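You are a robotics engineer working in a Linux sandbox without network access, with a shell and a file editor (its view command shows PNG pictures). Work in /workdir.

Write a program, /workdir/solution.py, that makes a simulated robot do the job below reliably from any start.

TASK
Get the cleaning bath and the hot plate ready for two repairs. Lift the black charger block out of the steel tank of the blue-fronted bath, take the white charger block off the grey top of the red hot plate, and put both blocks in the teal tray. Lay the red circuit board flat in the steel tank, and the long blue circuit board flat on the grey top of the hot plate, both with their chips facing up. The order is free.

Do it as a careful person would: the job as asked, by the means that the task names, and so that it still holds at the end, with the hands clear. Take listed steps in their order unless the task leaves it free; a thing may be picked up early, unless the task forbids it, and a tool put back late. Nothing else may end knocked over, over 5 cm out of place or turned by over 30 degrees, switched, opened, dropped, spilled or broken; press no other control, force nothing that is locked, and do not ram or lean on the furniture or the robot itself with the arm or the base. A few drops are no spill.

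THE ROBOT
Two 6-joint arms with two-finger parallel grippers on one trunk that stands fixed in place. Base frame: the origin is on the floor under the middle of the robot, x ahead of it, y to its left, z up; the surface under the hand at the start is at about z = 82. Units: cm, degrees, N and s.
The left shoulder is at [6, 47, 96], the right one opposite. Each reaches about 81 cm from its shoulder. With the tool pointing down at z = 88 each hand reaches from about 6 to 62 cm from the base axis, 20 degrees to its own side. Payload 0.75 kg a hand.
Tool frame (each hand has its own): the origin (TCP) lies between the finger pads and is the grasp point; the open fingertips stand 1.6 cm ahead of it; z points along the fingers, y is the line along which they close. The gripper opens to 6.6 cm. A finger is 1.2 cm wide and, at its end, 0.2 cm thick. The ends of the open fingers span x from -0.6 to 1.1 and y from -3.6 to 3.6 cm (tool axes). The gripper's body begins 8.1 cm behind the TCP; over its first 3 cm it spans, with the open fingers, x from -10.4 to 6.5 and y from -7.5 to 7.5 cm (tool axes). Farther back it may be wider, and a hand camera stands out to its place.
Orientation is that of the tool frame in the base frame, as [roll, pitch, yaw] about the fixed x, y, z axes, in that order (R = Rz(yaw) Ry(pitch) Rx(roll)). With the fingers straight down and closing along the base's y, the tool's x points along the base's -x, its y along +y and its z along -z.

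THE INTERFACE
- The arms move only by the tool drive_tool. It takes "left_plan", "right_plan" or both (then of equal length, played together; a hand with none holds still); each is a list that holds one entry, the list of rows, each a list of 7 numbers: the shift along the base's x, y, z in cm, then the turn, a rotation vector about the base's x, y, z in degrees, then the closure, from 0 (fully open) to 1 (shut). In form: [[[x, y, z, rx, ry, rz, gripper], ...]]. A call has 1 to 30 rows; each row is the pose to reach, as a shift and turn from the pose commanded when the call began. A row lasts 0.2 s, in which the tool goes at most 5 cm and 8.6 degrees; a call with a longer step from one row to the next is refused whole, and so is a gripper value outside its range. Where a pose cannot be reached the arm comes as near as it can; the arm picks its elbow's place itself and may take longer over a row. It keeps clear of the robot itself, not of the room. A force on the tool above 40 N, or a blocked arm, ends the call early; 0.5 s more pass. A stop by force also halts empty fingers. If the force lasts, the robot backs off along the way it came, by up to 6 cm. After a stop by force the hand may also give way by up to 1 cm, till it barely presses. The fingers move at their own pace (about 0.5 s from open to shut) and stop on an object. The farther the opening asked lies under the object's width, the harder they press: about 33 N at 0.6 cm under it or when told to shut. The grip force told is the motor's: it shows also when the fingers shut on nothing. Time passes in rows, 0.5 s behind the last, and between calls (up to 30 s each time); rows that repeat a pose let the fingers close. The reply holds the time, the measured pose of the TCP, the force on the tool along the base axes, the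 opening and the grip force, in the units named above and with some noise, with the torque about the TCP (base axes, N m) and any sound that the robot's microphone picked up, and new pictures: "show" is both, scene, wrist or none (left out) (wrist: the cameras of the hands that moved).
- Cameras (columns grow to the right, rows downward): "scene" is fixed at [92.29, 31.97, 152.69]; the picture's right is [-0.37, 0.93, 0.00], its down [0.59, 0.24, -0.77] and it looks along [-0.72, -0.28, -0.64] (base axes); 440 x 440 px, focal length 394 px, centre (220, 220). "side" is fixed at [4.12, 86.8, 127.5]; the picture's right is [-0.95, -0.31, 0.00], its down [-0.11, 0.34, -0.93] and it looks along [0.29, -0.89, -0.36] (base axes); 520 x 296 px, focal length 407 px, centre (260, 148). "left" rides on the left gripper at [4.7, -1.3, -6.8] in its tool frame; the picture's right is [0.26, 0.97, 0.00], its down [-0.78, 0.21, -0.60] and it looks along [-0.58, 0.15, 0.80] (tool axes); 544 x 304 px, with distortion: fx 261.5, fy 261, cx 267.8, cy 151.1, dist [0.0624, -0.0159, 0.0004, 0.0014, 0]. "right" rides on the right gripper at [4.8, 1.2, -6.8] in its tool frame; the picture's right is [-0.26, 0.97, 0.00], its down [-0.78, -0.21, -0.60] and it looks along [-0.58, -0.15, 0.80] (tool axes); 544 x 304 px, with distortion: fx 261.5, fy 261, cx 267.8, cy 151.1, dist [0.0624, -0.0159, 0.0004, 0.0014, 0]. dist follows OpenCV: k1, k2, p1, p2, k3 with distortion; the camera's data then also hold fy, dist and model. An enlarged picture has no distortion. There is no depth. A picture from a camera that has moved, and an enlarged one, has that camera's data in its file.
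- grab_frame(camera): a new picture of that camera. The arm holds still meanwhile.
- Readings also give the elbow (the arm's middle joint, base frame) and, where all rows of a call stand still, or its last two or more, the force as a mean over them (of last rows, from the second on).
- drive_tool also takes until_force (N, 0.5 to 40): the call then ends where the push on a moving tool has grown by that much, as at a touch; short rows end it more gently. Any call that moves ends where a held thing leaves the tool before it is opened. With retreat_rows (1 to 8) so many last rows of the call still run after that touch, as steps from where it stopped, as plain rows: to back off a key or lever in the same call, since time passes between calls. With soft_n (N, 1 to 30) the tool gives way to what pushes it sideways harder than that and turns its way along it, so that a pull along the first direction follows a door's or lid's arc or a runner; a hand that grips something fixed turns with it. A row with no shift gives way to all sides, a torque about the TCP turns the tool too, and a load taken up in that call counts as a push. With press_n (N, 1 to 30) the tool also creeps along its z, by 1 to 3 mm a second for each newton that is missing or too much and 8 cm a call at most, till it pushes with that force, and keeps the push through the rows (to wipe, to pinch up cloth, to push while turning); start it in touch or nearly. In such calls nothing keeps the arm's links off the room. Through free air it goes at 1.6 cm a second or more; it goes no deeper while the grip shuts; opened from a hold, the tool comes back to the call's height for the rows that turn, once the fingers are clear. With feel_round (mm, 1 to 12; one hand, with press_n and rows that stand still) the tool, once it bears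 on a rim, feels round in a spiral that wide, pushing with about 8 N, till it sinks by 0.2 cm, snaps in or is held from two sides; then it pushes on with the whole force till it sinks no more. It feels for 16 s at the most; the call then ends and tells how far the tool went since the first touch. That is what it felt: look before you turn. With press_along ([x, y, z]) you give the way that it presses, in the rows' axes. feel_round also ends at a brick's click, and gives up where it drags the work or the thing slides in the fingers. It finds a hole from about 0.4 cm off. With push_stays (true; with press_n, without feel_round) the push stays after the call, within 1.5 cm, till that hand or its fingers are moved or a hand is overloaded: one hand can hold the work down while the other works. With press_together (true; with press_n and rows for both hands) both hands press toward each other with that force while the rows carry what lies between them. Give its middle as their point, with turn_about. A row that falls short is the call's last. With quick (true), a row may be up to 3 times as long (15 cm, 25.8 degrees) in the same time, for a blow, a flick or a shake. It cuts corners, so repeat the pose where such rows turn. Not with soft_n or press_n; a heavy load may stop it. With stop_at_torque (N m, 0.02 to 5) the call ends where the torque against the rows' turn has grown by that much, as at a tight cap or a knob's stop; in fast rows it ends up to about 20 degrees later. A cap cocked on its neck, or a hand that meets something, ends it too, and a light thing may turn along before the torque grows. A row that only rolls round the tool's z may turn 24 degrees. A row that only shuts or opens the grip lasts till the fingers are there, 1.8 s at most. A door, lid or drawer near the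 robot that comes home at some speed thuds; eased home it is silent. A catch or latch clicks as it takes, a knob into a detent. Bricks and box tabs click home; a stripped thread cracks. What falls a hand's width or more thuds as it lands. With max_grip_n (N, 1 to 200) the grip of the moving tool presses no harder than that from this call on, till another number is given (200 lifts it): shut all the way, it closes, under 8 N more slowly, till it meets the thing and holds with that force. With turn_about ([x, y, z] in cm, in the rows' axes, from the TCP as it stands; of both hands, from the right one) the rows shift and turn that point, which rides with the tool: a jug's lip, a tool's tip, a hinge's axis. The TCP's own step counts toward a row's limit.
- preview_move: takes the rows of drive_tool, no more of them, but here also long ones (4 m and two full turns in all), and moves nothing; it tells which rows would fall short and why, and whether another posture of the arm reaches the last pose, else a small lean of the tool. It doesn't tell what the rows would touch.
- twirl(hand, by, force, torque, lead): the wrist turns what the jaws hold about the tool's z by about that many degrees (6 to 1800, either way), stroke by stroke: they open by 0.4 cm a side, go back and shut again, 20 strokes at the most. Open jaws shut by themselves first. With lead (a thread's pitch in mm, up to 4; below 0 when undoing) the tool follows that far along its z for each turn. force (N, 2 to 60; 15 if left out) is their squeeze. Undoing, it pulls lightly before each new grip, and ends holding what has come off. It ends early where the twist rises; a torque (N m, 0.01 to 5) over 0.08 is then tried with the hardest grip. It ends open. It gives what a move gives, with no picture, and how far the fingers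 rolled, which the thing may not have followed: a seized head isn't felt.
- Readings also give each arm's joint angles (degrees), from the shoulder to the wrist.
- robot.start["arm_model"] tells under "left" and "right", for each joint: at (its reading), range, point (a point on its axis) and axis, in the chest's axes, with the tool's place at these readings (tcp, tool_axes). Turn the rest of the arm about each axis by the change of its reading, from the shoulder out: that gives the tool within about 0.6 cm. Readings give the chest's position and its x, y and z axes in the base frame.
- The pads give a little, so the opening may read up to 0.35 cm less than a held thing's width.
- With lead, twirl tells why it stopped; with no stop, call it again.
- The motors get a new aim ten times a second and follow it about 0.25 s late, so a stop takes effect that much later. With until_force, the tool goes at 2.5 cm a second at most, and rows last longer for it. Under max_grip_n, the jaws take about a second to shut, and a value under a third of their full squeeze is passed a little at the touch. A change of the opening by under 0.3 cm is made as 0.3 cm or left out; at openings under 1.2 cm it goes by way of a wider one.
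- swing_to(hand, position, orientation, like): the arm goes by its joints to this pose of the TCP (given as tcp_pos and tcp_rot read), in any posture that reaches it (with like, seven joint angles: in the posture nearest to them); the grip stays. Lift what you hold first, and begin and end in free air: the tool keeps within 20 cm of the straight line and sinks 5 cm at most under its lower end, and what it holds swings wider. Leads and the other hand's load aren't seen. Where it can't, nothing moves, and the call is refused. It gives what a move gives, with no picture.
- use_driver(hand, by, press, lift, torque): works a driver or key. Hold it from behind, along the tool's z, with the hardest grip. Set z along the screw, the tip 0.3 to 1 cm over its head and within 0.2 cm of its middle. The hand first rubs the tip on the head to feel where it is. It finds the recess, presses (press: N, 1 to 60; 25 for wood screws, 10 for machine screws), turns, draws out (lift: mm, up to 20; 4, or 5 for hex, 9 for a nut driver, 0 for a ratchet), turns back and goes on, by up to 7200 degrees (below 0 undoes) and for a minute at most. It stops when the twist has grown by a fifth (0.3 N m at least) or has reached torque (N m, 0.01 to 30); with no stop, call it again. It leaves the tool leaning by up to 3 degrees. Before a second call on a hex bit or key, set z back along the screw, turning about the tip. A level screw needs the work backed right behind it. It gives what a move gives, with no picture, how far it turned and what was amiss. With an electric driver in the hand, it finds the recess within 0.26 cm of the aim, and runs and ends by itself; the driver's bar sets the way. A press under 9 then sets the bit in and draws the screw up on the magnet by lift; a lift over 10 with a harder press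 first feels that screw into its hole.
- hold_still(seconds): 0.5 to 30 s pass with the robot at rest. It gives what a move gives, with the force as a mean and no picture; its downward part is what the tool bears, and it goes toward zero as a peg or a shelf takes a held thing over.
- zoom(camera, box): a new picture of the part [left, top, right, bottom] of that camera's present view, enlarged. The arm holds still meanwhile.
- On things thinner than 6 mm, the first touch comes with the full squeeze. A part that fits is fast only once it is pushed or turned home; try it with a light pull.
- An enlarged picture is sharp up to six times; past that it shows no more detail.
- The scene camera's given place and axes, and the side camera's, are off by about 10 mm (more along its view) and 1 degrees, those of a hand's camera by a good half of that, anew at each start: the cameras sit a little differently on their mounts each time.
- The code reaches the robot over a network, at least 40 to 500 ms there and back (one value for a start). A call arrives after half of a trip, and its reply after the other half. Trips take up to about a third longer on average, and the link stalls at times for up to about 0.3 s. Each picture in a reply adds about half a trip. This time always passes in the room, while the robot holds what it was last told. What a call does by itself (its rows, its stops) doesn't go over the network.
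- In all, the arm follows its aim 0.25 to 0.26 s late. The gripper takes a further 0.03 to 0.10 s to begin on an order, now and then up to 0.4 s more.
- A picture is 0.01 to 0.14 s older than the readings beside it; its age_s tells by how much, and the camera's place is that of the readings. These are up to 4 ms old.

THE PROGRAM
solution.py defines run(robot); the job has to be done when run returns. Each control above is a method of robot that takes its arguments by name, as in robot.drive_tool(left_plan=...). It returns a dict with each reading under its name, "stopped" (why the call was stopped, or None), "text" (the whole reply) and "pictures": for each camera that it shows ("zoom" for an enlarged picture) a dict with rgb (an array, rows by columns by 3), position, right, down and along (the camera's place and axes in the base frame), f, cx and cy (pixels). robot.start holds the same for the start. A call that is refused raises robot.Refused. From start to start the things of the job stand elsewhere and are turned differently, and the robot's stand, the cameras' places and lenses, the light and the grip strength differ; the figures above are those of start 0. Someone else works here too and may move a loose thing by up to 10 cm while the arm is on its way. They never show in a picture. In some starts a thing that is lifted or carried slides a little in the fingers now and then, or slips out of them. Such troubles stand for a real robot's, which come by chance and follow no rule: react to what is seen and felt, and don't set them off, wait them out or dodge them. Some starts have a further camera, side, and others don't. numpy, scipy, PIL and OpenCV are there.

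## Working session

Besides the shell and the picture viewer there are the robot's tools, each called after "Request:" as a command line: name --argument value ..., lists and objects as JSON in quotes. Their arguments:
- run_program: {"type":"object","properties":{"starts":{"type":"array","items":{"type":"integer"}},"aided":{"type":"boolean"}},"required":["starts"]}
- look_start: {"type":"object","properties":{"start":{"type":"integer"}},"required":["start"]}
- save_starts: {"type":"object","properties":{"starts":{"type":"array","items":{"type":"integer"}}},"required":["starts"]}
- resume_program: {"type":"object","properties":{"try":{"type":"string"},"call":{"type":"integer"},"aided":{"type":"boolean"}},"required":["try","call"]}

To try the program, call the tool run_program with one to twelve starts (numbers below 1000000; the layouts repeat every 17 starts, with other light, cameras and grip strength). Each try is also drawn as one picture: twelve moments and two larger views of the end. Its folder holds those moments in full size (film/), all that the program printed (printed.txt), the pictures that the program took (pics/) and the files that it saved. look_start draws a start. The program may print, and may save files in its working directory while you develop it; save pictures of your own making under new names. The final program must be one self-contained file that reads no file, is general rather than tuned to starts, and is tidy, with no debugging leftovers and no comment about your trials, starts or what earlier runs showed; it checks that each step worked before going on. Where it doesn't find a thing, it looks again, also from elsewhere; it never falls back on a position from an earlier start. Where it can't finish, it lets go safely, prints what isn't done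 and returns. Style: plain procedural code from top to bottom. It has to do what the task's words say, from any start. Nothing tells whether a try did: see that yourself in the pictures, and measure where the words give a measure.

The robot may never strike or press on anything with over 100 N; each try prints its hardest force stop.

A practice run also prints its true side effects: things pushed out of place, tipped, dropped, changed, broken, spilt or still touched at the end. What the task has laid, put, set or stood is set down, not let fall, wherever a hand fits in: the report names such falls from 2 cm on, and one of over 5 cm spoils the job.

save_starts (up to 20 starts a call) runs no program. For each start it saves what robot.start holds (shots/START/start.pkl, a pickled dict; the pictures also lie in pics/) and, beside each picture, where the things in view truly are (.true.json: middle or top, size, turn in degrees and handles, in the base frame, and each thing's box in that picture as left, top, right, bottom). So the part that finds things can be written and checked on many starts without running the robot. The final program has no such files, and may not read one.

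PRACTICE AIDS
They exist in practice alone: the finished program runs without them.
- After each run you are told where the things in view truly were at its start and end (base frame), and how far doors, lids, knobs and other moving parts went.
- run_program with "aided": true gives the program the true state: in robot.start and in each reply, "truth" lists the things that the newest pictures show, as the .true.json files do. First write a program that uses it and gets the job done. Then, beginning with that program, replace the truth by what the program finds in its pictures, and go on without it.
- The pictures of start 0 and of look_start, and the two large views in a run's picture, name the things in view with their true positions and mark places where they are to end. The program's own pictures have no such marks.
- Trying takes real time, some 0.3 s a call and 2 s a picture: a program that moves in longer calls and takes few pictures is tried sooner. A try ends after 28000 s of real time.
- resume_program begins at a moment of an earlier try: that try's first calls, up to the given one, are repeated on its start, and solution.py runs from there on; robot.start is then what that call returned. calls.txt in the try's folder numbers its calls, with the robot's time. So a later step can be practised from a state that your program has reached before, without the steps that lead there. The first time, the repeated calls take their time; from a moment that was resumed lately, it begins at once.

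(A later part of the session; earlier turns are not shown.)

View /tmp/a.png

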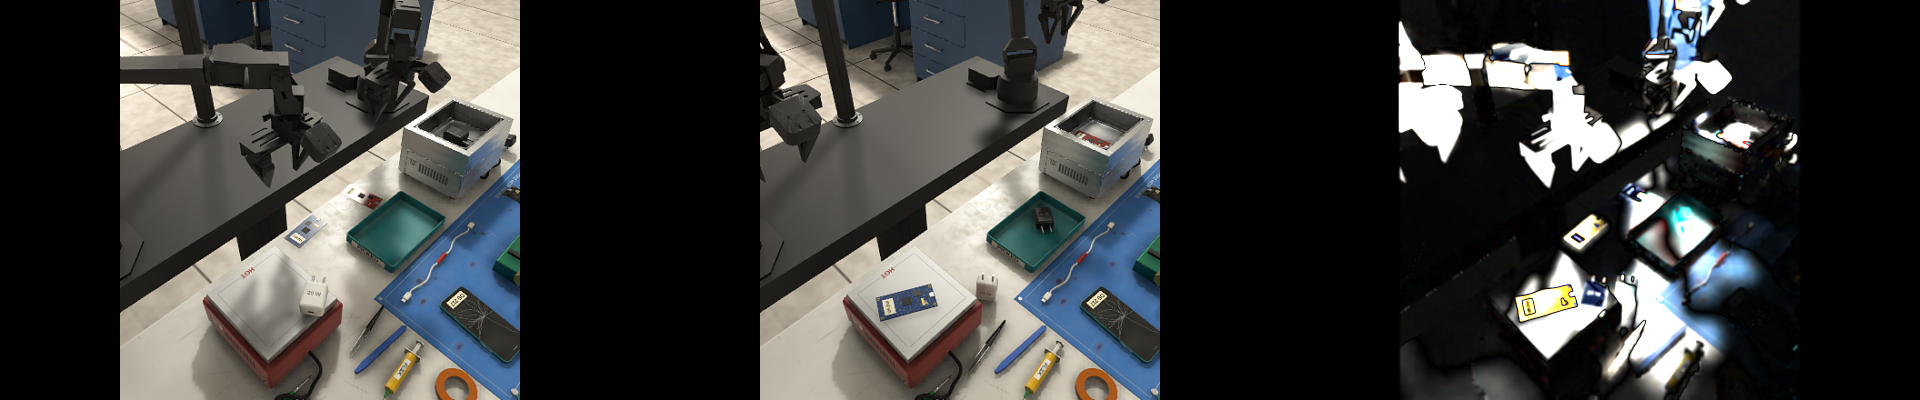

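```bash
cd /workdir && ls && wc -l src/*.py dev/dbg.py && cat dev/build.sh
```

```text
__pycache__
dev
pics
runs
shots
solution.py
src
src_v1
src_v2
src_v3
start0
  140 src/a_geom.py
  205 src/b_arm.py
  241 src/c_find.py
   52 src/d_board.py
  490 src/e_plan.py
   64 dev/dbg.py
 1192 total
cd /workdir
if [ "$1" = final ]; then cat src/*.py > solution.py; else cat src/*.py dev/dbg.py $1 > solution.py; fi
python3 -m py_compile solution.py && wc -l solution.py
```

```bash
cd /workdir && cat src/a_geom.py src/b_arm.py
```

```text
"""Clear the cleaning bath and the hot plate, and lay a circuit board in each.

All lengths are in cm and all angles in degrees, in the robot's base frame.  A pose is a pair (place, axes).
The pose of a hand is that of the point between its two fingertip edges.
"""
from itertools import product
from types import SimpleNamespace

import cv2
import numpy as np
from scipy.ndimage import map_coordinates, maximum_filter1d
from scipy.optimize import least_squares
from scipy.spatial.transform import Rotation

BENCH = 82.0
UP = np.array([0.0, 0.0, 1.0])
TIP = np.array([0.3, 0.0, 1.6])                 # the middle of the fingertip edges in the tool frame
OPEN = 6.6
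FINGERS_DOWN = np.diag([-1.0, 1.0, -1.0])

WORK_AREA = (27.0, 46.0)                        # in x: between the bench's front edge and the tools behind
BACK = 57.0                                     # nothing of the job lies farther off than this
BOARD_RINGS = np.array([[-4.43, -1.86, 0.16], [4.43, -1.86, 0.16], [4.43, 1.86, 0.16], [-4.43, 1.86, 0.16]])


class Trouble(Exception):
    """A step did not work."""


class Hopeless(Trouble):
    """A step would not work however often it were tried."""


# ---------------------------------------------------------------- geometry

def turn(vector):
    return Rotation.from_rotvec(vector, degrees=True).as_matrix()


def turn_vector(matrix):
    return Rotation.from_matrix(matrix).as_rotvec(degrees=True)


def spin(yaw):
    return turn([0.0, 0.0, yaw])


def wrap(angle, period=360.0):
    return (angle + period / 2) % period - period / 2


def unit(vector):
    return vector / np.linalg.norm(vector, axis=-1, keepdims=True)


def heading(axes):
    """The yaw of a thing or a hand, told by its y axis."""
    return np.degrees(np.arctan2(-axes[0, 1], axes[1, 1]))


def hand_axes(yaw, lean=0.0):
    """Fingers down with the camera looking along yaw; a lean swings the fingertips that way."""
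    return spin(yaw) @ turn([0.0, -lean, 0.0]) @ FINGERS_DOWN


def inverse(pose):
    return -pose[0] @ pose[1], pose[1].T


def placed(pose, points):
    return pose[0] + np.asarray(points, float) @ pose[1].T


def local(pose, points):
    return (np.asarray(points, float) - pose[0]) @ pose[1]


def joined(outer, inner):
    return placed(outer, inner[0]), outer[1] @ inner[1]


def relative(outer, pose):
    return local(outer, pose[0]), outer[1].T @ pose[1]


def nudged(pose, change):
    """The pose shifted by change[:3] and turned about its own place by change[3:]."""
    return pose[0] + change[:3], turn(change[3:]) @ pose[1]


def difference(pose, other):
    return np.r_[pose[0] - other[0], turn_vector(pose[1] @ other[1].T)]


def raised(pose, height):
    return pose[0] + height * UP, pose[1]


# ---------------------------------------------------------------- cameras

def make_view(picture):
    axes = np.array([picture["right"], picture["down"], picture["along"]], float).T
    return SimpleNamespace(
        rgb=np.asarray(picture["rgb"], np.float32),
        pose=(np.array(picture["position"], float), Rotation.from_matrix(axes).as_matrix()),
        focal=np.array([picture["f"], picture.get("fy", picture["f"])], float),
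        centre=np.array([picture["cx"], picture["cy"]], float) - 0.5,
        dist=np.array(picture.get("dist", np.zeros(5)), float),
        clear=np.ones(picture["rgb"].shape[:2], np.float32))


def project(view, points, pose=None):
    """The pixels of points; those behind the camera land far outside the picture."""
    seen = local(pose or view.pose, points)
    x, y = (np.clip(seen[..., i] / np.maximum(seen[..., 2], 0.01), -1.7, 1.7) for i in (0, 1))
    k1, k2, p1, p2 = view.dist[:4]
    r2 = np.minimum(x * x + y * y, 2.5)
    radial = 1 + k1 * r2 + k2 * r2 * r2
    bent = np.stack([x * radial + 2 * p1 * x * y + p2 * (r2 + 2 * x * x),
                     y * radial + p1 * (r2 + 2 * y * y) + 2 * p2 * x * y], -1)
    return np.where(seen[..., 2:] > 0.5, bent * view.focal + view.centre, -999.0)


def sample(image, pixels, order=1):
    return map_coordinates(image, [pixels[..., 1], pixels[..., 0]], order=order)


def grid(size, scale):
    """Points of a plane, scale to the cm, around its middle."""
    counts = [2 * int(round(side * scale / 2)) + 1 for side in size]
    x, y = np.meshgrid(*[(np.arange(n) - n // 2) / scale for n in counts])
    return np.stack([x, y, np.zeros_like(x)], -1)


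def top_view(view, points):
    """The colours that the camera sees at a grid of points, and where it sees them at all."""
    pixels = project(view, points).astype(np.float32)
    return (cv2.remap(view.rgb, pixels, None, cv2.INTER_CUBIC, borderMode=cv2.BORDER_REPLICATE),
            cv2.remap(view.clear, pixels, None, cv2.INTER_LINEAR) > 0.99)



# ---------------------------------------------------------------- the arms

def make_hand(robot, name):
    model = robot.start["arm_model"][name]
    points = np.array(model["point"])
    hand = SimpleNamespace(
        robot=robot, name=name, side=1 if name == "left" else -1, reply=robot.start, opening=OPEN,
        shoulder=points[1] + robot.start["chest position"],
        links=[np.linalg.norm(a - b) for a, b in ((points[3], points[1]), (points[5], points[3]))],
        length=np.linalg.norm(points[5] - model["tcp"]) + TIP[2],
        flaws=np.zeros(13), load=None, grip=None)
    hand.aim = hand.wish = read_pose(hand)
    hand.mount = hand.given_mount = relative(hand.aim, make_view(robot.start["pictures"][name]).pose)
    return hand


def read_pose(hand):
    axes = Rotation.from_euler("xyz", hand.reply[hand.name + "_tcp_rot"], degrees=True).as_matrix()
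    return hand.reply[hand.name + "_tcp_pos"] + axes @ TIP, axes


def gap(hand):
    return hand.reply[hand.name + "_finger_gap"]


def bearing(hand, point):
    return np.degrees(np.arctan2(point[1] - hand.shoulder[1], point[0] - hand.shoulder[0]))


def arm_shape(hand, pose):
    """Elbow and wrist for a pose of the hand."""
    wrist = pose[0] - hand.length * pose[1][:, 2]
    out = wrist - hand.shoulder
    span, (upper, fore) = np.linalg.norm(out), hand.links
    rise = np.arcsin(out[2] / span) + np.arccos(np.clip((span ** 2 + upper ** 2 - fore ** 2) / (2 * span * upper), -1, 1))
    return hand.shoulder + upper * (np.cos(rise) * unit(out * [1, 1, 0]) + np.sin(rise) * UP), wrist


def wrist_roll(hand, pose):
    return wrap(heading(pose[1]) - bearing(hand, arm_shape(hand, pose)[1]))


def spare_reach(hand, pose):
    """How far the arm is from its limits at a pose, in cm or their like; below 0 it cannot get there."""
    elbow, wrist = arm_shape(hand, pose)
    span, bend = np.linalg.norm(wrist - hand.shoulder), np.degrees(np.arccos(unit(wrist - elbow) @ pose[1][:, 2]))
    return min(sum(hand.links) - 1.5 - span, span - 22, (bend - 20) / 3, (120 - bend) / 3,
               (160 - abs(wrist_roll(hand, pose))) / 5)


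def flaw_effects(hand, pose):
    """How each flaw (six joint offsets, the tool's shift and turn, the stand's height) moves the hand."""
    elbow, wrist = arm_shape(hand, pose)
    across, forearm, tool = spin(bearing(hand, wrist))[:, 1], unit(wrist - elbow), pose[1][:, 2]
    axes = np.array([UP, across, across, forearm, unit(np.cross(forearm, tool)), tool])
    points = np.array([hand.shoulder, hand.shoulder, elbow, wrist, wrist, wrist])
    effects = np.zeros((6, 13))
    effects[:3, :6], effects[3:, :6] = np.radians(np.cross(axes, pose[0] - points)).T, axes.T
    effects[:3, 6:9], effects[3:, 9:12], effects[2, 12] = pose[1], pose[1], 1.0
    return effects


def corrected(hand, pose):
    """The true pose of a hand that reads this one."""
    return nudged(pose, flaw_effects(hand, pose) @ hand.flaws)


def uncorrected(hand, pose):
    guess = nudged(pose, -flaw_effects(hand, pose) @ hand.flaws)
    return nudged(pose, -flaw_effects(hand, guess) @ hand.flaws)


def hand_pose(hand):
    return corrected(hand, read_pose(hand))


def drive(hand, poses, openings=None):
    """Command the poses, one a row, in the frame of the readings."""
    steps = list(zip(poses, openings or [hand.opening] * len(poses)))
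    for first in range(0, len(steps), 30):
        part, tcp = steps[first:first + 30], placed(hand.aim, -TIP)
        rows = [np.r_[placed(pose, -TIP) - tcp, turn_vector(pose[1] @ hand.aim[1].T), 1 - opening / OPEN].tolist()
                for pose, opening in part]
        try:
            hand.reply = hand.robot.drive_tool(**{hand.name + "_plan": [rows]})
        except hand.robot.Refused as refusal:
            hand.wish = hand_pose(hand)
            raise Trouble(f"a move of the {hand.name} hand was refused ({refusal})")
        hand.aim, hand.opening = part[-1]
        astray = np.linalg.norm(difference(read_pose(hand), hand.aim) * [1, 1, 1, 0.3, 0.3, 0.3]) > 4.5
        if hand.reply["stopped"] or "out of reach" in hand.reply["text"] or astray:
            hand.aim, hand.wish = read_pose(hand), hand_pose(hand)
            raise Trouble(f"the {hand.name} hand fell short of its aim ({hand.reply['stopped'] or 'out of reach'})")


def way(hand, start, end, step):
    """Poses along a straight line; the hand turns the way round that its wrist allows."""
    yaws = [wrist_roll(hand, pose) + bearing(hand, arm_shape(hand, pose)[1]) for pose in (start, end)]
    twist = yaws[1] - yaws[0]
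    rest = turn_vector(spin(-twist) @ end[1] @ start[1].T)
    count = int(max(np.linalg.norm(end[0] - start[0]) / step, (abs(twist) + np.linalg.norm(rest)) / min(2.5 * step, 8.4))) + 1
    return [(start[0] + part * (end[0] - start[0]), spin(part * twist) @ turn(part * rest) @ start[1])
            for part in np.arange(1, count + 1) / count]


def in_reach(hand, pose):
    """The pose, drawn in toward the shoulder if the arm cannot stretch that far."""
    inward = unit((hand.shoulder - pose[0]) * [1, 1, 0])
    choices = ((pose[0] + distance * inward, pose[1]) for distance in np.arange(0, 15, 0.5))
    return next((choice for choice in choices if spare_reach(hand, uncorrected(hand, choice)) > -0.5), pose)


def move(hand, waypoints, step=4.2):
    poses = [hand.aim]
    for pose in waypoints:
        hand.wish = in_reach(hand, pose)
        poses += way(hand, poses[-1], uncorrected(hand, hand.wish), step)
    drive(hand, poses[1:] + poses[-1:])


def steer(hand, pose, step=0.5):
    """Go on to a pose nearby, making up for how far the soft joints have left the hand off the last one."""
    poses = way(hand, hand.aim, nudged(hand.aim, difference(pose, hand_pose(hand))), step)
    hand.wish = pose
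    drive(hand, poses + poses[-1:])


def set_opening(hand, opening):
    if abs(opening - gap(hand)) > 0.2 or opening != hand.opening:
        drive(hand, [hand.aim] * 4, [opening] * 4)


# ---------------------------------------------------------------- the hand cameras

def finger_edges():
    """Points along the three straight edges that outline each open fingertip, and the edges' directions."""
    edges = []
    for side in (-1, 1):
        near, far = (np.array([x, side * (OPEN / 2 - 0.012), 0.0]) for x in (0.49, -0.49))
        back = near + [0.0, side * 0.22, 0.0]
        own = [(far + [-0.877, side * 0.245, -2.5], far), (far, near), (back, back + [0.52, side * 1.08, -2.5])]
        edges += own if side < 0 else [edge[::-1] for edge in own]
    parts = np.linspace(0.08, 0.92, 12)
    return (np.array([start + part * (end - start) for start, end in edges for part in parts]),
            np.array([end - start for start, end in edges for _ in parts]))


def find_mount(hand, views):
    """Find how the camera sits on the hand from the outline of the open fingers; tells what share of it fits."""
    view, (points, runs) = views[0], finger_edges()
    bright = cv2.GaussianBlur(np.max([each.rgb.max(2) for each in views], axis=0), (0, 0), 0.8)
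    along = project(view, points + 0.01 * runs, hand.given_mount) - project(view, points, hand.given_mount)
    normals = unit(np.c_[-along[:, 1], along[:, 0]])
    steps = np.arange(-2.0, 2.01, 0.1)
    shifts = np.stack(np.meshgrid(steps, steps, steps[::3]), -1).reshape(-1, 1, 3)
    pixels = project(view, points - shifts, hand.given_mount)
    outside, inside = (sample(bright, pixels + side * 2.5 * normals) + 20 for side in (1, -1))
    contrast = np.minimum(np.log(outside / inside), 0.6).mean(1)
    change = np.r_[shifts[contrast.argmax(), 0], 0.0, 0.0, 0.0]
    for width in (4, 3, 2):
        offsets = np.arange(-width, width + 0.01, 0.1)
        pixels = project(view, points, nudged(hand.given_mount, change))
        slope = np.gradient(sample(bright, pixels[:, None] + offsets[:, None] * normals[:, None], 3), axis=1)
        found, sharp = pixels + offsets[slope.argmax(1), None] * normals, slope.max(1) > 0.4

        def misses(change):
            off = project(view, points, nudged(hand.given_mount, change)) - found
            return np.r_[(off * normals).sum(1)[sharp], 0.8 * change[3:]]

        fit = least_squares(misses, change, loss="cauchy", f_scale=0.4)
        change = fit.x
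    hand.mount = nudged(hand.given_mount, change)
    return np.sum(abs(fit.fun[:-3]) < 0.7) / len(points)


def free_of_fingers(hand, view):
    """1 where the fingers and their load leave the picture free."""
    clear = np.ones(view.rgb.shape[:2], np.uint8)
    rows, columns = clear.shape
    shapes = [project(view, local(hand.grip, hand.load.points * 1.15), hand.mount)] if hand.load else []
    for side in (-1, 1):
        corners = [[x, side * (gap(hand) / 2 - 0.1 + y), -height] for height, xs, ys in
                   ((-0.1, (-0.6, 0.6), (0.0, 0.45)), (5.0, (-2.4, 1.7), (0.3, 2.7))) for x in xs for y in ys]
        seen = local(hand.mount, corners)
        pixels = seen[:, :2] / seen[:, 2:] * view.focal + view.centre
        shapes += [np.vstack([pixels, project(view, corners[:4], hand.mount)]),
                   np.vstack([pixels[4:], [[columns * (side > 0), rows], [pixels[4, 0], 1.2 * rows]]])]
    for shape in shapes:
        cv2.fillConvexPoly(clear, cv2.convexHull(shape[shape[:, 0] != -999].astype(np.int32)), 0)
    return clear.astype(np.float32)


def look(hand):
    view = make_view(hand.robot.grab_frame(camera=hand.name)["pictures"][hand.name])
    view.reading = joined(view.pose, inverse(hand.given_mount))
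    return put_right(hand, view)


def put_right(hand, view):
    """Give a view the camera's true place, as far as it is known by now."""
    view.pose = joined(corrected(hand, view.reading), hand.mount)
    view.clear = free_of_fingers(hand, view)
    return view
```

```bash
cd /workdir && cat src/c_find.py src/d_board.py
```

```text
# ---------------------------------------------------------------- the things

def outline(length, width, height, shown=0, count=8):
    """Points along a level rectangle, as rows (x, y, z, edge direction, normal of the face that shows them).

    They are always in sight (shown 0), only from outside (1), or only from inside (-1).
    """
    rows = []
    for yaw, reach, run in ((0, length, width), (90, width, length), (180, length, width), (270, width, length)):
        out, along = spin(yaw)[:2, :2].T
        rows += [[*(out * reach / 2 + along * run * part), height, yaw + 90, *(shown * out)]
                 for part in np.linspace(-0.38, 0.38, count)]
    return np.array(rows)


def area(xs, ys, zs, normal=(0, 0)):
    """Rows like those of outline for a grid of points."""
    return np.array([[x, y, z, 0, *normal] for x in xs for y in ys for z in zs], float)


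def walls(length, width, thickness, top):
    x, y = (length - thickness) / 2, (width - thickness) / 2
    return [block for side in (-1, 1) for block in ((side * x, 0, thickness, width, top), (0, side * y, length, thickness, top))]


def make_shape(size, blocks, edges, patches, sure, marks=()):
    """How a thing looks as it stands.

    blocks   the room it takes, as (x, y, length, width, top)
    edges    where it shows edges
    patches  (points, tint, share of them that must have it)
    sure     the likeness from which a match counts
    marks    (points, tint) that speak for it
    """
    points = [[x + u * length, y + v * width, z] for x, y, length, width, top in blocks
              for u in np.linspace(-0.5, 0.5, 7) for v in np.linspace(-0.5, 0.5, 5) for z in (0, top)]
    return dict(size=np.array(size), blocks=np.array(blocks, float), points=np.array(points), edges=np.vstack(edges),
                patches=patches, sure=sure, marks=marks)


def make_thing(name, *shapes, yaws=180, floor=None):
    """What is known of a thing; its pose, once found, is that of the middle of its underside.

    shapes   how it looks upright, and then how it may look after a fall
    yaws     how far it may be turned either way
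    floor    length, width and height of the surface that takes other things
    """
    return SimpleNamespace(name=name, shapes=shapes, **shapes[0], upright=True, yaws=yaws, floor=floor, pose=None, goal=None,
                           rise=0.0, laid=False, slides=0, doubted=[], blocked=[])


def charger_shape(length, width, height, body, sure, marks=()):
    top = area(np.multiply((-0.31, -0.19, 0.19, 0.31), length), np.multiply((-0.28, 0, 0.28), width), [height])
    blocks = [(0, 0, length, width, height)]
    edges = [outline(length - 0.1, width - 0.1, height - 0.2), outline(length - 0.1, width - 0.1, 0.2, 1)]
    if height < length:
        blocks.append((0, 0, 7.4, 2.2, height / 2 + 0.3))
    if height < width:
        edges.append(area(np.linspace(3.1, 4.0, 5), (-0.9, 0.9), [1.3]))
    return make_shape((length, width, height), blocks, edges, [(top, body, 0.75), (top, "plain", 0.7)], sure, marks)


def make_charger(name, body, ink):
    lettering = area([0], np.linspace(-0.9, 0.9, 7), [2.6]), ink
    return make_thing(name, charger_shape(5.2, 4.0, 2.6, body, 0.55, [lettering]), charger_shape(5.2, 4.0, 2.6, body, 0.5),
                      charger_shape(5.2, 2.6, 4.0, body, 0.55), charger_shape(4.0, 2.6, 5.2, body, 0.6))


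def make_board(name, colour):
    """A board shows its colour between the chips on its face, and a grey shield there on its back."""
    size = 9.6, 4.6, 0.5
    border = np.vstack([area(np.linspace(-3.6, 1.6, 6), (-1.9, 1.9), [0.16]), area([-3.4], (-1, 0, 1), [0.16])])
    middle = np.vstack([area([-1.4], (0.3, 1.2), [0.16]), area([0], (-1.3, 1.3), [0.16]), area([1.4], (-1.2, 0, 1.2), [0.16])])
    label = area((2.5, 3.5), (-1.2, -0.2, 0.8), [0.16]), "lighter"
    return make_thing(name, *(
        make_shape(size, [(0, 0, *size)], [outline(9.6, 4.6, 0.16, count=10)], [(border, colour, 0.7), (middle, tint, 0.6)], sure, marks)
        for tint, sure, marks in ((colour, 0.68, [label]), ("grey", 0.6, []))))


def make_things():
    things = SimpleNamespace(
        black=make_charger("black charger", "dark", "lighter"), white=make_charger("white charger", "pale", "darker"),
        red=make_board("red board", "red"), blue=make_board("blue board", "blue"),
        tray=make_thing("tray", make_shape(
            (13.0, 20.0, 2.6), walls(13, 20, 0.5, 2.6),
            [outline(13, 20, 2.6, -1), outline(12.6, 19.6, 2.6, 1, 4), outline(12.6, 19.6, 0.1, 1)],
            [(outline(12.2, 19.2, 2.5), "teal", 0.97), (outline(8, 14, 0.3), "teal", 0.3)], 0.55),
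            yaws=90, floor=(13.0, 20.0, 0.4)),
        bath=make_thing("bath", make_shape(
            (17.5, 21.5, 14.6), walls(17.5, 21.5, 2.3, 14.6) + [(0, 0, 17.5, 21.5, 9.2), (-9.7, 0, 2.4, 19, 6.5)],
            [outline(17.5, 21.5, 14.3), outline(13.9, 17.7, 14.3), outline(12.4, 16.4, 9.2, -1), outline(17.3, 21.3, 0.9, 1)],
            [(outline(16, 20, 14.4), "grey", 0.7)], 0.36, [(area([-8.8], np.linspace(-8, 8, 9), (2.5, 4.5, 6.5), (-1, 0)), "blue")]),
            yaws=42, floor=(13.2, 17.2, 9.2)),
        plate=make_thing("hot plate", make_shape(
            (18.0, 17.0, 9.2), [(0, 0, 18, 17, 7.4), (0, 0, 16.4, 15.4, 9.2), (-10, 0, 2.6, 16, 5.5)],
            [outline(16.4, 15.4, 9.2, -1), outline(16.4, 15.4, 8.4, 1), outline(18, 17, 0.6, 1)],
            [(outline(13, 12, 9.2), "grey", 0.7), (outline(17.6, 16.6, 7.1, 1), "red", 0.3)], 0.42),
            yaws=42, floor=(16.4, 15.4, 9.2)))
    things.black.goal = things.white.goal = things.tray
    things.red.goal, things.blue.goal = things.bath, things.plate
    return things


def is_board(thing):
    return thing.size[2] < 1


def within(holder, points, margin=0.0):
    return np.all(abs(local(holder.pose, points)[..., :2]) < np.array(holder.floor[:2]) / 2 - margin, axis=-1)


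def ground(things, points):
    """The height of the surface that a small thing would lie on at each point."""
    heights = np.full(np.shape(points)[:-1], BENCH)
    for holder in (things.tray, things.bath, things.plate):
        if holder.pose:
            heights = np.where(within(holder, points), BENCH + holder.floor[2], heights)
    return heights


def settle(things, thing, match):
    """Note where a thing has been found; what lies in it has come along."""
    for other in vars(things).values():
        if thing.floor and thing.pose and other.goal and other.pose and within(thing, other.pose[0]):
            other.pose = joined(match.pose, relative(thing.pose, other.pose))
    thing.pose, thing.rise = match.pose, max(match.rise, 0.0)


# ---------------------------------------------------------------- finding things in pictures

def tints(rgb, bright, scale):
    """Where a top view has each tint."""
    red, green, blue = cv2.split(cv2.GaussianBlur(rgb.clip(0), (0, 0), 1.2) + 4)
    level = np.log(green + 20)
    fine, middling, coarse = (cv2.GaussianBlur(level, (0, 0), width * scale) for width in (0.1, 0.25, 0.7))
    grey = np.maximum.reduce([red, green, blue]) < 1.4 * np.minimum.reduce([red, green, blue])
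    return dict(red=(red > 1.3 * green) & (red > 1.3 * blue), blue=(blue > 1.15 * green) & (blue > 1.3 * red),
                teal=(green > 1.35 * red) & (blue < 1.3 * green) & (blue > 0.75 * green), grey=grey,
                dark=green < 0.42 * bright, pale=grey & (green > 0.6 * bright),
                plain=cv2.morphologyEx(fine, cv2.MORPH_GRADIENT, np.ones((5, 5))) < 0.12,
                lighter=((middling - coarse) / 0.05).clip(-1, 1), darker=((coarse - middling) / 0.035).clip(-1, 1))


def edge_field(rgb, blur):
    """Edges as complex numbers: twice their direction, and a size of 1 along the middle of a clear one."""
    level = cv2.GaussianBlur(np.log(rgb.clip(0) + 20), (0, 0), blur)
    down, across = np.gradient(level * blur, axis=(0, 1))
    power, cosine, sine = (cv2.GaussianBlur(part.mean(2), (0, 0), 0.6 * blur) for part in
                           (down ** 2 + across ** 2, down ** 2 - across ** 2, -2 * down * across))
    return (cosine + 1j * sine) / (cv2.dilate(power, np.ones([int(4 * blur) | 1] * 2)) + 0.012 ** 2)


def make_plan(view, thing, spots):
    """The view as from straight above, at the height of the thing's top, with its tints and edges."""
    radius = np.linalg.norm(thing.size[:2]) / 2
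    scale = max(36 / radius, 4.0)
    middle = (spots.max(0) + spots.min(0)) / 2 + thing.size[2] * UP
    points = middle + grid(np.ptp(spots, axis=0)[:2] + 2 * (1.3 * radius + thing.size[2]), scale)
    rgb, clear = top_view(view, points)
    return SimpleNamespace(
        camera=view.pose[0], corner=points[0, 0], scale=scale,
        clear=cv2.erode(clear.astype(np.uint8), np.ones((5, 5)), borderValue=0) > 0,
        layers=dict(tints(rgb, np.percentile(view.rgb[..., 1], 92), scale),
                    rough=edge_field(rgb, radius * scale / 14), sharp=edge_field(rgb, 1.4)))


def read_off(plans, layer, rows, spots, yaw):
    """For a thing at each spot: the sum of a layer over its points, how many are seen, and how many should be."""
    axes, sums = spin(yaw), np.zeros((3, len(spots)))
    normals = rows[:, 4:] @ axes[:2, :2].T
    for plan in plans:
        x, y, z = (np.float32(plan.camera[i] - spots[:, i, None]) - np.float32(rows[:, :3] @ axes[i]) for i in range(3))
        shown = x * normals[:, 0] + y * normals[:, 1] >= 0
        stretch = plan.scale * (plan.camera[2] - plan.corner[2]) / z
        column, row = ((plan.scale * (plan.camera[i] - plan.corner[i]) + 0.5 - offset * stretch)
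                       .astype(int).clip(0, plan.clear.shape[1 - i] - 1) for i, offset in enumerate((x, y)))
        seen, values = shown & plan.clear[row, column], plan.layers[layer][row, column]
        if np.iscomplexobj(values):
            values = (values * np.exp(-2j * np.radians(rows[:, 3] + yaw))).real
        sums += (values * seen).sum(1), seen.sum(1), shown.sum(1)
    return sums


def likeness(plans, layer, thing, spots, yaw):
    """How much the views look like the thing at each spot, and what share of its edges they show."""
    total, seen, shown = read_off(plans, layer, thing.edges, spots, yaw)
    score = total / (0.7 * seen + 0.3 * shown)
    for rows, tint in thing.marks:
        score += 0.2 * read_off(plans, tint, rows, spots, yaw)[0] / len(rows) / len(plans)
    for rows, tint, share in thing.patches:
        total, count, _ = read_off(plans, tint, rows, spots, yaw)
        score *= np.minimum((total + 1) / (share * count + 1), 1)
    return score, seen / shown


def find(views, things, thing, centre, reach, yaws=None):
    """The best match for a thing within reach of centre, turned by one of the yaws.

    In a single view it may seem to stand a little above or below the ground, as the camera's height is not known exactly.
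    """
    radius = np.linalg.norm(thing.size[:2]) / 2
    everywhere = grid([2 * reach] * 2, 12 / radius).reshape(-1, 3) + centre
    everywhere[:, 2] = ground(things, everywhere) if thing.goal else BENCH
    everywhere = everywhere[everywhere[:, 0] < BACK]
    yaws = np.arange(-thing.yaws, thing.yaws, 6) if yaws is None else yaws
    rises = np.arange(-1.2, 1.7, 0.4) if len(views) == 1 else np.zeros(1)
    best = SimpleNamespace(score=0.0, share=0.0, pose=None, rise=0.0)
    for height in np.unique(everywhere[:, 2]):
        spots = everywhere[everywhere[:, 2] == height]
        plans = [make_plan(view, thing, spots) for view in views]
        rows, tint, _ = thing.patches[0]
        total, seen, shown = read_off(plans, tint, rows, spots, 0)
        spots = spots[(total >= 0.25 * seen) & (seen >= 0.2 * shown)]
        scores = np.array([likeness(plans, "rough", thing, spots, yaw)[0] for yaw in yaws])
        for _ in range(6 if len(spots) else 0):
            turned, index = np.unravel_index(scores.argmax(), scores.shape)
            scores[np.ix_(abs(wrap(yaws - yaws[turned])) < 15, np.linalg.norm(spots - spots[index], axis=1) < radius / 6.5)] = -1
            sight = plans[0].camera - spots[index]
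            near = (grid([radius / 4] * 2, plans[0].scale)[..., None, :] + spots[index] + np.outer(rises, sight / sight[2])).reshape(-1, 3)
            for yaw in yaws[turned] + np.arange(-6, 7):
                score, share = likeness(plans, "sharp", thing, near, yaw)
                score -= 0.7 / radius ** 2 * abs(near[:, 2] - height)
                top = score.argmax()
                if score[top] > best.score:
                    best = SimpleNamespace(score=score[top], share=share[top], rise=near[top, 2] - height,
                                           pose=(np.r_[near[top, :2], height], spin(yaw)))
    return best


def recognise(view, things, thing, centre):
    """The best match for a thing near centre: upright if that is plain, or else in whichever shape fits best."""
    matches = []
    for shape in thing.shapes:
        match = find([view], things, SimpleNamespace(**{**vars(thing), **shape}), centre, 14)
        match.shape, match.merit, match.upright = shape, match.score / shape["sure"], not matches
        matches.append(match)
        if matches[0].merit > 1.15:
            break
    return max(matches, key=lambda match: match.merit)


def find_rings(view, pose, leeway):
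    """The pixels of a board's four gold rings near where the pose has them, and how well each matches."""
    scale = 30
    radius = np.linalg.norm(grid((0.75, 0.75), scale), axis=-1)
    ring = cv2.GaussianBlur(((radius > 0.12) & (radius < 0.26)).astype(np.float32), (0, 0), 1.5)
    patch = grid([2 * leeway + 0.8] * 2, scale)
    pixels, scores = [], []
    for centre in BOARD_RINGS:
        rgb, clear = top_view(view, placed(pose, patch + centre))
        gold = np.minimum(rgb[..., 0], rgb[..., 1]) - 0.6 * rgb[..., 2]
        strength, likeness = (cv2.matchTemplate(gold, ring, way) for way in (cv2.TM_CCOEFF, cv2.TM_CCOEFF_NORMED))
        likeness *= cv2.matchTemplate(1 - clear.astype(np.float32), (radius < 0.3).astype(np.float32), cv2.TM_CCORR) < 0.5
        merit = (strength * likeness.clip(0) ** 2)[1:-1, 1:-1]
        row, column = np.add(np.unravel_index(merit.argmax(), merit.shape), 1)
        fine = [np.clip(0.5 * (a - c) / min(a - 2 * b + c, -1e-6), -1, 1) for a, b, c in
                (strength[row, column - 1:column + 2], strength[row - 1:row + 2, column])]
        offset = (np.add([column, row], fine) - len(strength) // 2) / scale
        pixels.append(project(view, placed(pose, centre + [*offset, 0.0])))
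        scores.append(likeness[row, column])
    return np.array(pixels), np.array(scores)


def fit_board(view, pose):
    """The full pose of a board from its four rings, or None if they do not bear it out."""
    for leeway in (0.7, 0.25):
        pixels, scores = find_rings(view, pose, leeway)
        if scores.min() < 0.4:
            return None
        start = pose
        fit = least_squares(lambda change: np.r_[(project(view, placed(nudged(start, change), BOARD_RINGS)) - pixels).ravel(),
                                                 0.01 * change[3:5]], np.zeros(6))
        pose = nudged(start, fit.x)
    return pose if abs(fit.fun[:8]).max() < 0.35 else None


def fit_flaws(hand, sightings):
    """Work out the arm's flaws from sightings of one level board; tells how far the worst of them is off."""
    spread = np.r_[[2.5] * 6, [0.4] * 3, [0.7] * 3, 0.3]
    noise = np.array([0.2, 0.2, 0.15, 0.5, 0.5, 0.3])
    effects = [flaw_effects(hand, reading) for reading, _ in sightings]
    last = joined(corrected(hand, sightings[-1][0]), sightings[-1][1])

    def misses(values):
        board = np.r_[values[13:15], BENCH], spin(values[15])
        return np.concatenate([(difference(joined(board, inverse(seen)), reading) - effect @ values[:13]) / noise
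                               for (reading, seen), effect in zip(sightings, effects)] + [values[:13] / spread])

    fit = least_squares(misses, np.r_[hand.flaws, last[0][:2], heading(last[1])], loss="soft_l1", f_scale=2.0)
    hand.flaws = fit.x[:13]
    return abs(fit.fun[:-13]).max()
```

```bash
cd /workdir && cat src/e_plan.py | head -260
```

```text
# ---------------------------------------------------------------- keeping clear

def hand_points(opening):
    """Points on the fingers, the gripper's body and the wrist, in the hand's frame."""
    fingers = [[x, side * (opening / 2 + 0.22 + 0.43 * height), -height] for height in np.arange(0, 9.7, 0.8)
               for side in (-1, 1) for x in np.linspace(-0.5 - 0.35 * height, 0.5 + 0.21 * height, 3)]
    half = [(6.5, 0), (6.5, 3), (5, 5.5), (3.5, 7.5), (1, 7.5), (-1.5, 7.5), (-4.5, 7.5), (-6.5, 6), (-8.5, 5), (-10.4, 3.5), (-10.4, 1)]
    body = [[x, side * y, -height] for x, y in half for side in (-1, 1) for height in (8.6 if x > 6 else 9.7, 11.5, 13.5)]
    wrist = [spin(yaw) @ [5.0, 0, -height] for yaw in range(0, 360, 45) for height in (16, 19, 22, 25)]
    return np.array(fingers + body + wrist)


def obstacles(things, without, above):
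    """The blocks of all other known things that stand higher than a level, as rows (x, y, length, width, top, yaw)."""
    rows = [[*placed(thing.pose, [x, y, 0])[:2], length, width, thing.pose[0][2] + top, np.radians(heading(thing.pose[1]))]
            for thing in vars(things).values() if thing.pose and thing is not without
            for x, y, length, width, top in thing.blocks]
    return np.array([row for row in rows + [[0, 0, 999, 999, BENCH, 0]] if row[4] > above + 0.2]).reshape(-1, 6)


def clearance(points, blocks):
    x, y, length, width, top, yaw = blocks.T[..., None]
    dx, dy = points[:, 0] - x, points[:, 1] - y
    gaps = np.maximum(abs(dx * np.cos(yaw) + dy * np.sin(yaw)) - length / 2, abs(dy * np.cos(yaw) - dx * np.sin(yaw)) - width / 2)
    return np.maximum(gaps, points[:, 2] - top).min(initial=99.0)


def strain(hand, pose, room):
    """The cost of a pose of the hand that has this much room around it; endless if it cannot be taken."""
    spare = spare_reach(hand, pose)
    if spare < 1 or room < 0.35:
        return np.inf
    return 2 * max(2.2 - room, 0) ** 2 + 0.15 * max(5 - spare, 0) ** 2 + abs(wrist_roll(hand, pose)) / 150


def route(hand, things, end, room=3.4):
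    """The way over everything to a pose, or to as near above it as leaves this much room."""
    points = hand_points(hand.opening)
    if hand.load:
        points = np.vstack([points, local(hand.grip, hand.load.points)])
    blocks = obstacles(things, hand.load, 0)
    poses = [hand.wish] + way(hand, hand.wish, end, 3.0)
    needed = np.array([pose[0][2] + next(lift for lift in np.arange(0, 99, 0.5) if clearance(placed(raised(pose, lift), points), blocks) > room)
                       for pose in poses])
    arch = maximum_filter1d(np.minimum(np.maximum.accumulate(needed), np.maximum.accumulate(needed[::-1])[::-1]), 3)
    steps = np.arange(len(poses))
    heights = (arch - 2.8 * abs(steps - steps[:, None])).max(1)
    return [raised(pose, height - pose[0][2]) for pose, height in zip(poses + [end], [*heights, needed[-1]])]


def travel(hand, things, end):
    move(hand, route(hand, things, end))


def descend(hand, pose):
    """Come down to a pose in short steps, which the hand can follow closely."""
    while hand.wish[0][2] > pose[0][2] + 3.5:
        steer(hand, raised(pose, hand.wish[0][2] - pose[0][2] - 2.5))
    steer(hand, pose)


def touch_down(hand, steps, push):
    """Sink by steps until the hand bears on something and lags behind its command; then ease off to a lag of push."""
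    slack, lag = hand_pose(hand)[0][2] - hand.aim[0][2], 0.0
    for step in steps:
        drive(hand, way(hand, hand.aim, raised(hand.aim, -step), 0.31))
        lag = hand_pose(hand)[0][2] - hand.aim[0][2] - slack
        if lag > 0.45 and hand.reply[hand.name + "_force"][2] > 8.5:
            break
    drive(hand, [raised(hand.aim, lag - push)])
    hand.wish = np.r_[hand.wish[0][:2], hand_pose(hand)[0][2]], hand.wish[1]


# ---------------------------------------------------------------- looking around

def look_at(hand, things, spot, angle, distance, slant=0.44):
    """Take a picture of a spot, with the hand turned by an angle from its plain way of facing it."""
    offset = [4.7 - slant * (distance + 8.4), 0, distance]
    poses = [(spot - axes @ offset, axes) for axes in
             (hand_axes(bearing(hand, spot) + part * angle, lean) for part in (1, 0.5, 0) for lean in (0, 10, 20, 30))]
    pose = next((pose for pose in poses if spare_reach(hand, pose) > 1), None)
    if pose is None:
        return None
    travel(hand, things, raised(pose, 1.5))
    move(hand, [raised(hand.wish, -1.5)], 1.0)
    return look(hand)


def park(hand, things):
    travel(hand, things, (np.array([22.0, 36.0 * hand.side, 110.0]), hand_axes(0)))


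def survey(hand, things, skew):
    """Pictures of the hand's half of the bench from high up, with the hand turned by skew."""
    views = []
    move(hand, [raised(hand.wish, max(108 - hand.wish[0][2], 0))])
    for x, y, z, yaw in ((22, 36, 112, 0), (22, 29, 114, 0), (22, 22, 112, 0), (20, 8, 106, 0), (34, 20, 106, -80)):
        pose = np.array([x, y * hand.side, z], float), hand_axes((yaw + skew) * hand.side)
        travel(hand, things, raised(pose, 1.5))
        move(hand, [pose], 1.0)
        views.append(look(hand))
    return views


def calibrate(hand, things, views):
    """Learn where the hand and its camera truly are, from the fingertips and from views of the nearest board."""
    if find_mount(hand, views) < 0.6:
        raise Trouble(f"the {hand.name} camera does not show its fingertips")
    middle = np.array([36.0, 15.0 * hand.side, BENCH])
    matches = [(find([put_right(hand, view)], things, board, middle, 26), board) for view in views[2:] for board in (things.red, things.blue)]
    matches = [(match, board) for match, board in matches if match.pose]
    if not matches:
        raise Trouble(f"the {hand.name} camera sees no circuit board")
    match, board = max(matches, key=lambda pair: min(pair[0].score, 0.8) + 0.003 * hand.side * pair[0].pose[0][1])
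    spot, sightings = match.pose[0], []
    for angle in (30, 80, -30, -80, 0, 55, -55, 110, -110, 15, -15):
        view = look_at(hand, things, spot, angle * hand.side, 19.5)
        match = view and find([view], things, board, spot, 14)
        if match and match.score > 0.8 * board.sure:
            pose = fit_board(view, match.pose)
            spot = match.pose[0]
            if pose:
                sightings.append((view.reading, relative(corrected(hand, view.reading), pose)))
                while fit_flaws(hand, sightings) > 4.5 and len(sightings) > 1:
                    sightings.pop(0)
                spot = np.r_[joined(corrected(hand, view.reading), sightings[-1][1])[0][:2], BENCH]
                board.pose = spot, match.pose[1]
        if len(sightings) == 4:
            break
    if len(sightings) < 2:
        raise Trouble(f"the {hand.name} camera could not be set on the {board.name}")


def find_appliance(hand, things, views):
    """Find the appliance on the hand's half of the bench."""
    views, middle = [put_right(hand, view) for view in views[:3]], np.array([40.0, 28.0 * hand.side, BENCH])
    choices = [thing for thing in (things.bath, things.plate) if not thing.pose]
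    for count, angle in enumerate((0, -70, 50, -35, 25, 80, -100)):
        match, thing = max(((find(views, things, thing, middle, 18), thing) for thing in choices), key=lambda pair: pair[0].score)
        if count >= 3 and match.score > thing.sure:
            thing.pose = match.pose
            return thing
        spot = match.pose[0] + thing.size[2] * UP if match.pose else middle + 12 * UP
        views += filter(None, [look_at(hand, things, spot, angle * hand.side, 17, 0.6)])
    raise Trouble(f"the {hand.name} camera finds no appliance")


def locate(hand, things, thing, guess):
    """Find a loose thing: at the guessed spot from several sides, then all over the hand's part of the bench.

    That it has toppled is believed only if two views say so.
    """
    sweep = [np.array([x, y * hand.side, BENCH]) for y in (10, -4, 22, 36, 48) for x in (30, 44)]
    spots, hints = [thing.pose[0] if thing.pose else guess] * 3 + sweep * 2, []
    for angle in np.resize((0, 60, -60, 25, -100, 100, -25), 23):
        spot = spots.pop(0)
        spot = np.r_[spot[:2], ground(things, spot) if thing.goal else BENCH]
        view = look_at(hand, things, spot + thing.size[2] * UP, angle * hand.side, *((11, 0.46) if thing.goal else (20, 0.52)))
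        match = view and recognise(view, things, thing, spot)
        if not match or match.merit < 0.7:
            continue
        earlier = [hint for hint in hints if np.linalg.norm(match.pose[0] - hint.pose[0]) < 2.5]
        borne_out = match.upright or any(hint.shape is match.shape and hint.merit > 0.9 for hint in earlier)
        if match.merit > 1 and match.share > (0.75 if thing.goal else 0.6) and borne_out:
            vars(thing).update(match.shape, upright=match.upright)
            return settle(things, thing, match)
        if len(earlier) < 2 + (match.merit > 1):
            hints.append(match)
            spots.insert(0, match.pose[0])
    thing.pose = None if thing.goal else thing.pose
    raise Hopeless(f"the {thing.name} is nowhere to be seen")


def confirm(hand, things, thing):
    """Look from where the hand is: is the thing still within a finger's width of its known place?"""
    match = find([look(hand)], things, thing, thing.pose[0], 1.4, heading(thing.pose[1]) + np.array([-5, 5]))
    if match.share < 0.2 or match.score * (0.7 + 0.3 / match.share) < 0.8 * thing.sure:
        return False
    settle(things, thing, match)
    return True


# ---------------------------------------------------------------- choosing grips and places

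def grips(hand, things, thing, pose):
    """The ways to take a thing that lies at a pose, cheapest first, as (cost, hand's pose in the thing's frame, opening)."""
    blocks, width = obstacles(things, thing, pose[0][2]), thing.size[1]
    leans, shifts, height = ((0, 8, -8), (0, 1, -1, 2, -2), 0.0) if is_board(thing) else ((0, 10, -10, 18, 25, 32), (0, 0.7, -0.7), 0.2)
    found = []
    for opening in (OPEN, width + 1.1):
        points = hand_points(opening)
        for flip, lean, shift in product((0, 180), leans, shifts):
            grip = np.array([shift, 0, height]), hand_axes(flip, lean)
            at = joined(pose, grip)
            cost = strain(hand, at, clearance(placed(at, points), blocks)) + abs(lean) * (0.3 if is_board(thing) else 0.03)
            found.append((cost + 0.6 * abs(shift) + 0.8 * (OPEN - opening), grip, opening))
    return sorted((entry for entry in found if entry[0] < np.inf), key=lambda entry: entry[0])


def best_place(hand, things, thing, grip, limit=np.inf):
    """The cost and pose of the best place for a thing, so gripped, in its goal; the tray has a half for each hand."""
    holder = thing.goal
    level = BENCH + holder.floor[2]
    blocks = obstacles(things, thing, level)
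    points = np.vstack([placed(grip, hand_points(thing.size[1] + 1.0)), thing.points])
    taken = wrist_roll(hand, joined(thing.pose, grip))
    home = np.array([0.0, 0.0 if is_board(thing) else 4.5 * hand.side])
    spots = [home] if is_board(thing) else np.array(list(product((-1.5, 0, 1.5), np.arange(-6, 6.1, 0.75))))
    best = limit, None
    for spot in sorted(spots, key=lambda spot: np.linalg.norm(spot - home)):
        place = np.r_[placed(holder.pose, [*spot, 0])[:2], level]
        away = 0.6 * np.linalg.norm(spot - home) + sum(max(4 - 1.5 * np.linalg.norm(place - old), 0) for old in thing.blocked)
        for yaw in range(0, 360, 10) if away < best[0] else ():
            pose = place, spin(heading(holder.pose[1]) + yaw)
            at = joined(pose, grip)
            cost = away + abs(wrist_roll(hand, at) - taken) / 120
            if cost + strain(hand, at, 9) < best[0]:
                cost += strain(hand, at, clearance(placed(pose, points), blocks))
                best = min(best, (cost, pose), key=lambda entry: entry[0])
    return best


def best_grip(hand, things, thing, choices):
    """Of the ways to take a thing, the grip and opening that serve best to put it in its goal as well."""
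    best = np.inf, *choices[0][1:]
    for cost, grip, opening in choices:
        if cost < best[0]:
            best = min(best, (cost + best_place(hand, things, thing, grip, best[0] - cost)[0] + 0.01, grip, opening), key=lambda entry: entry[0])
    return best


def best_prop(hand, things, thing):
    """The best pose for the board in the hand to lean in, with one end on the bench and the other on the tray's rim."""
    tray, blocks = things.tray, obstacles(things, thing, BENCH)
    fingers, foot = hand_points(thing.size[1] + 1.1), thing.points[thing.points[:, 0] < -1]
    best = np.inf, None
    for side, part, flip in product((0, 90, 270), np.linspace(-1, 1, 9), (0, 180)):
        depth, length = tray.size[:2] if side == 0 else tray.size[1::-1]
        facing = spin(heading(tray.pose[1]) + side)
        slope = (tray.pose[0] + facing @ [-depth / 2 - 2.5, part * (length / 2 - 3.5), 1.7], facing @ turn([0, -20.5, 0]))
        pose = slope[0], slope[1] @ spin(flip)
        at = raised(pose, -1.5)[0], pose[1] @ hand.grip[1]
        if placed(slope, foot)[:, 0].min() > WORK_AREA[0] - 2:
            cost = strain(hand, at, clearance(np.vstack([placed(at, fingers), placed(slope, foot)]), blocks)) + 0.5 * part ** 2
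            cost += np.linalg.norm(at[0] - hand.wish[0]) / 12 + abs(wrist_roll(hand, at) - wrist_roll(hand, hand.wish)) / 60
            best = min(best, (cost, pose), key=lambda entry: entry[0])
    return best[1]


def best_slide(hand, things, thing):
    """How to slide a thing to where the fingers have room: the cost, the fingertips' pose on it, and the shift."""
    level = thing.pose[0][2]
    blocks, shut = obstacles(things, thing, level), hand_points(0.0)
    room = min(clearance(placed(thing.pose, thing.points), blocks) - 0.1, 0.8)
    best = np.inf, None, None
    for distance, direction in product((2, 3.5, 5, 7, 9, 12), range(0, 360, 30)):
        shift = spin(direction)[:, 0] * distance
        end = thing.pose[0] + shift, thing.pose[1]
```

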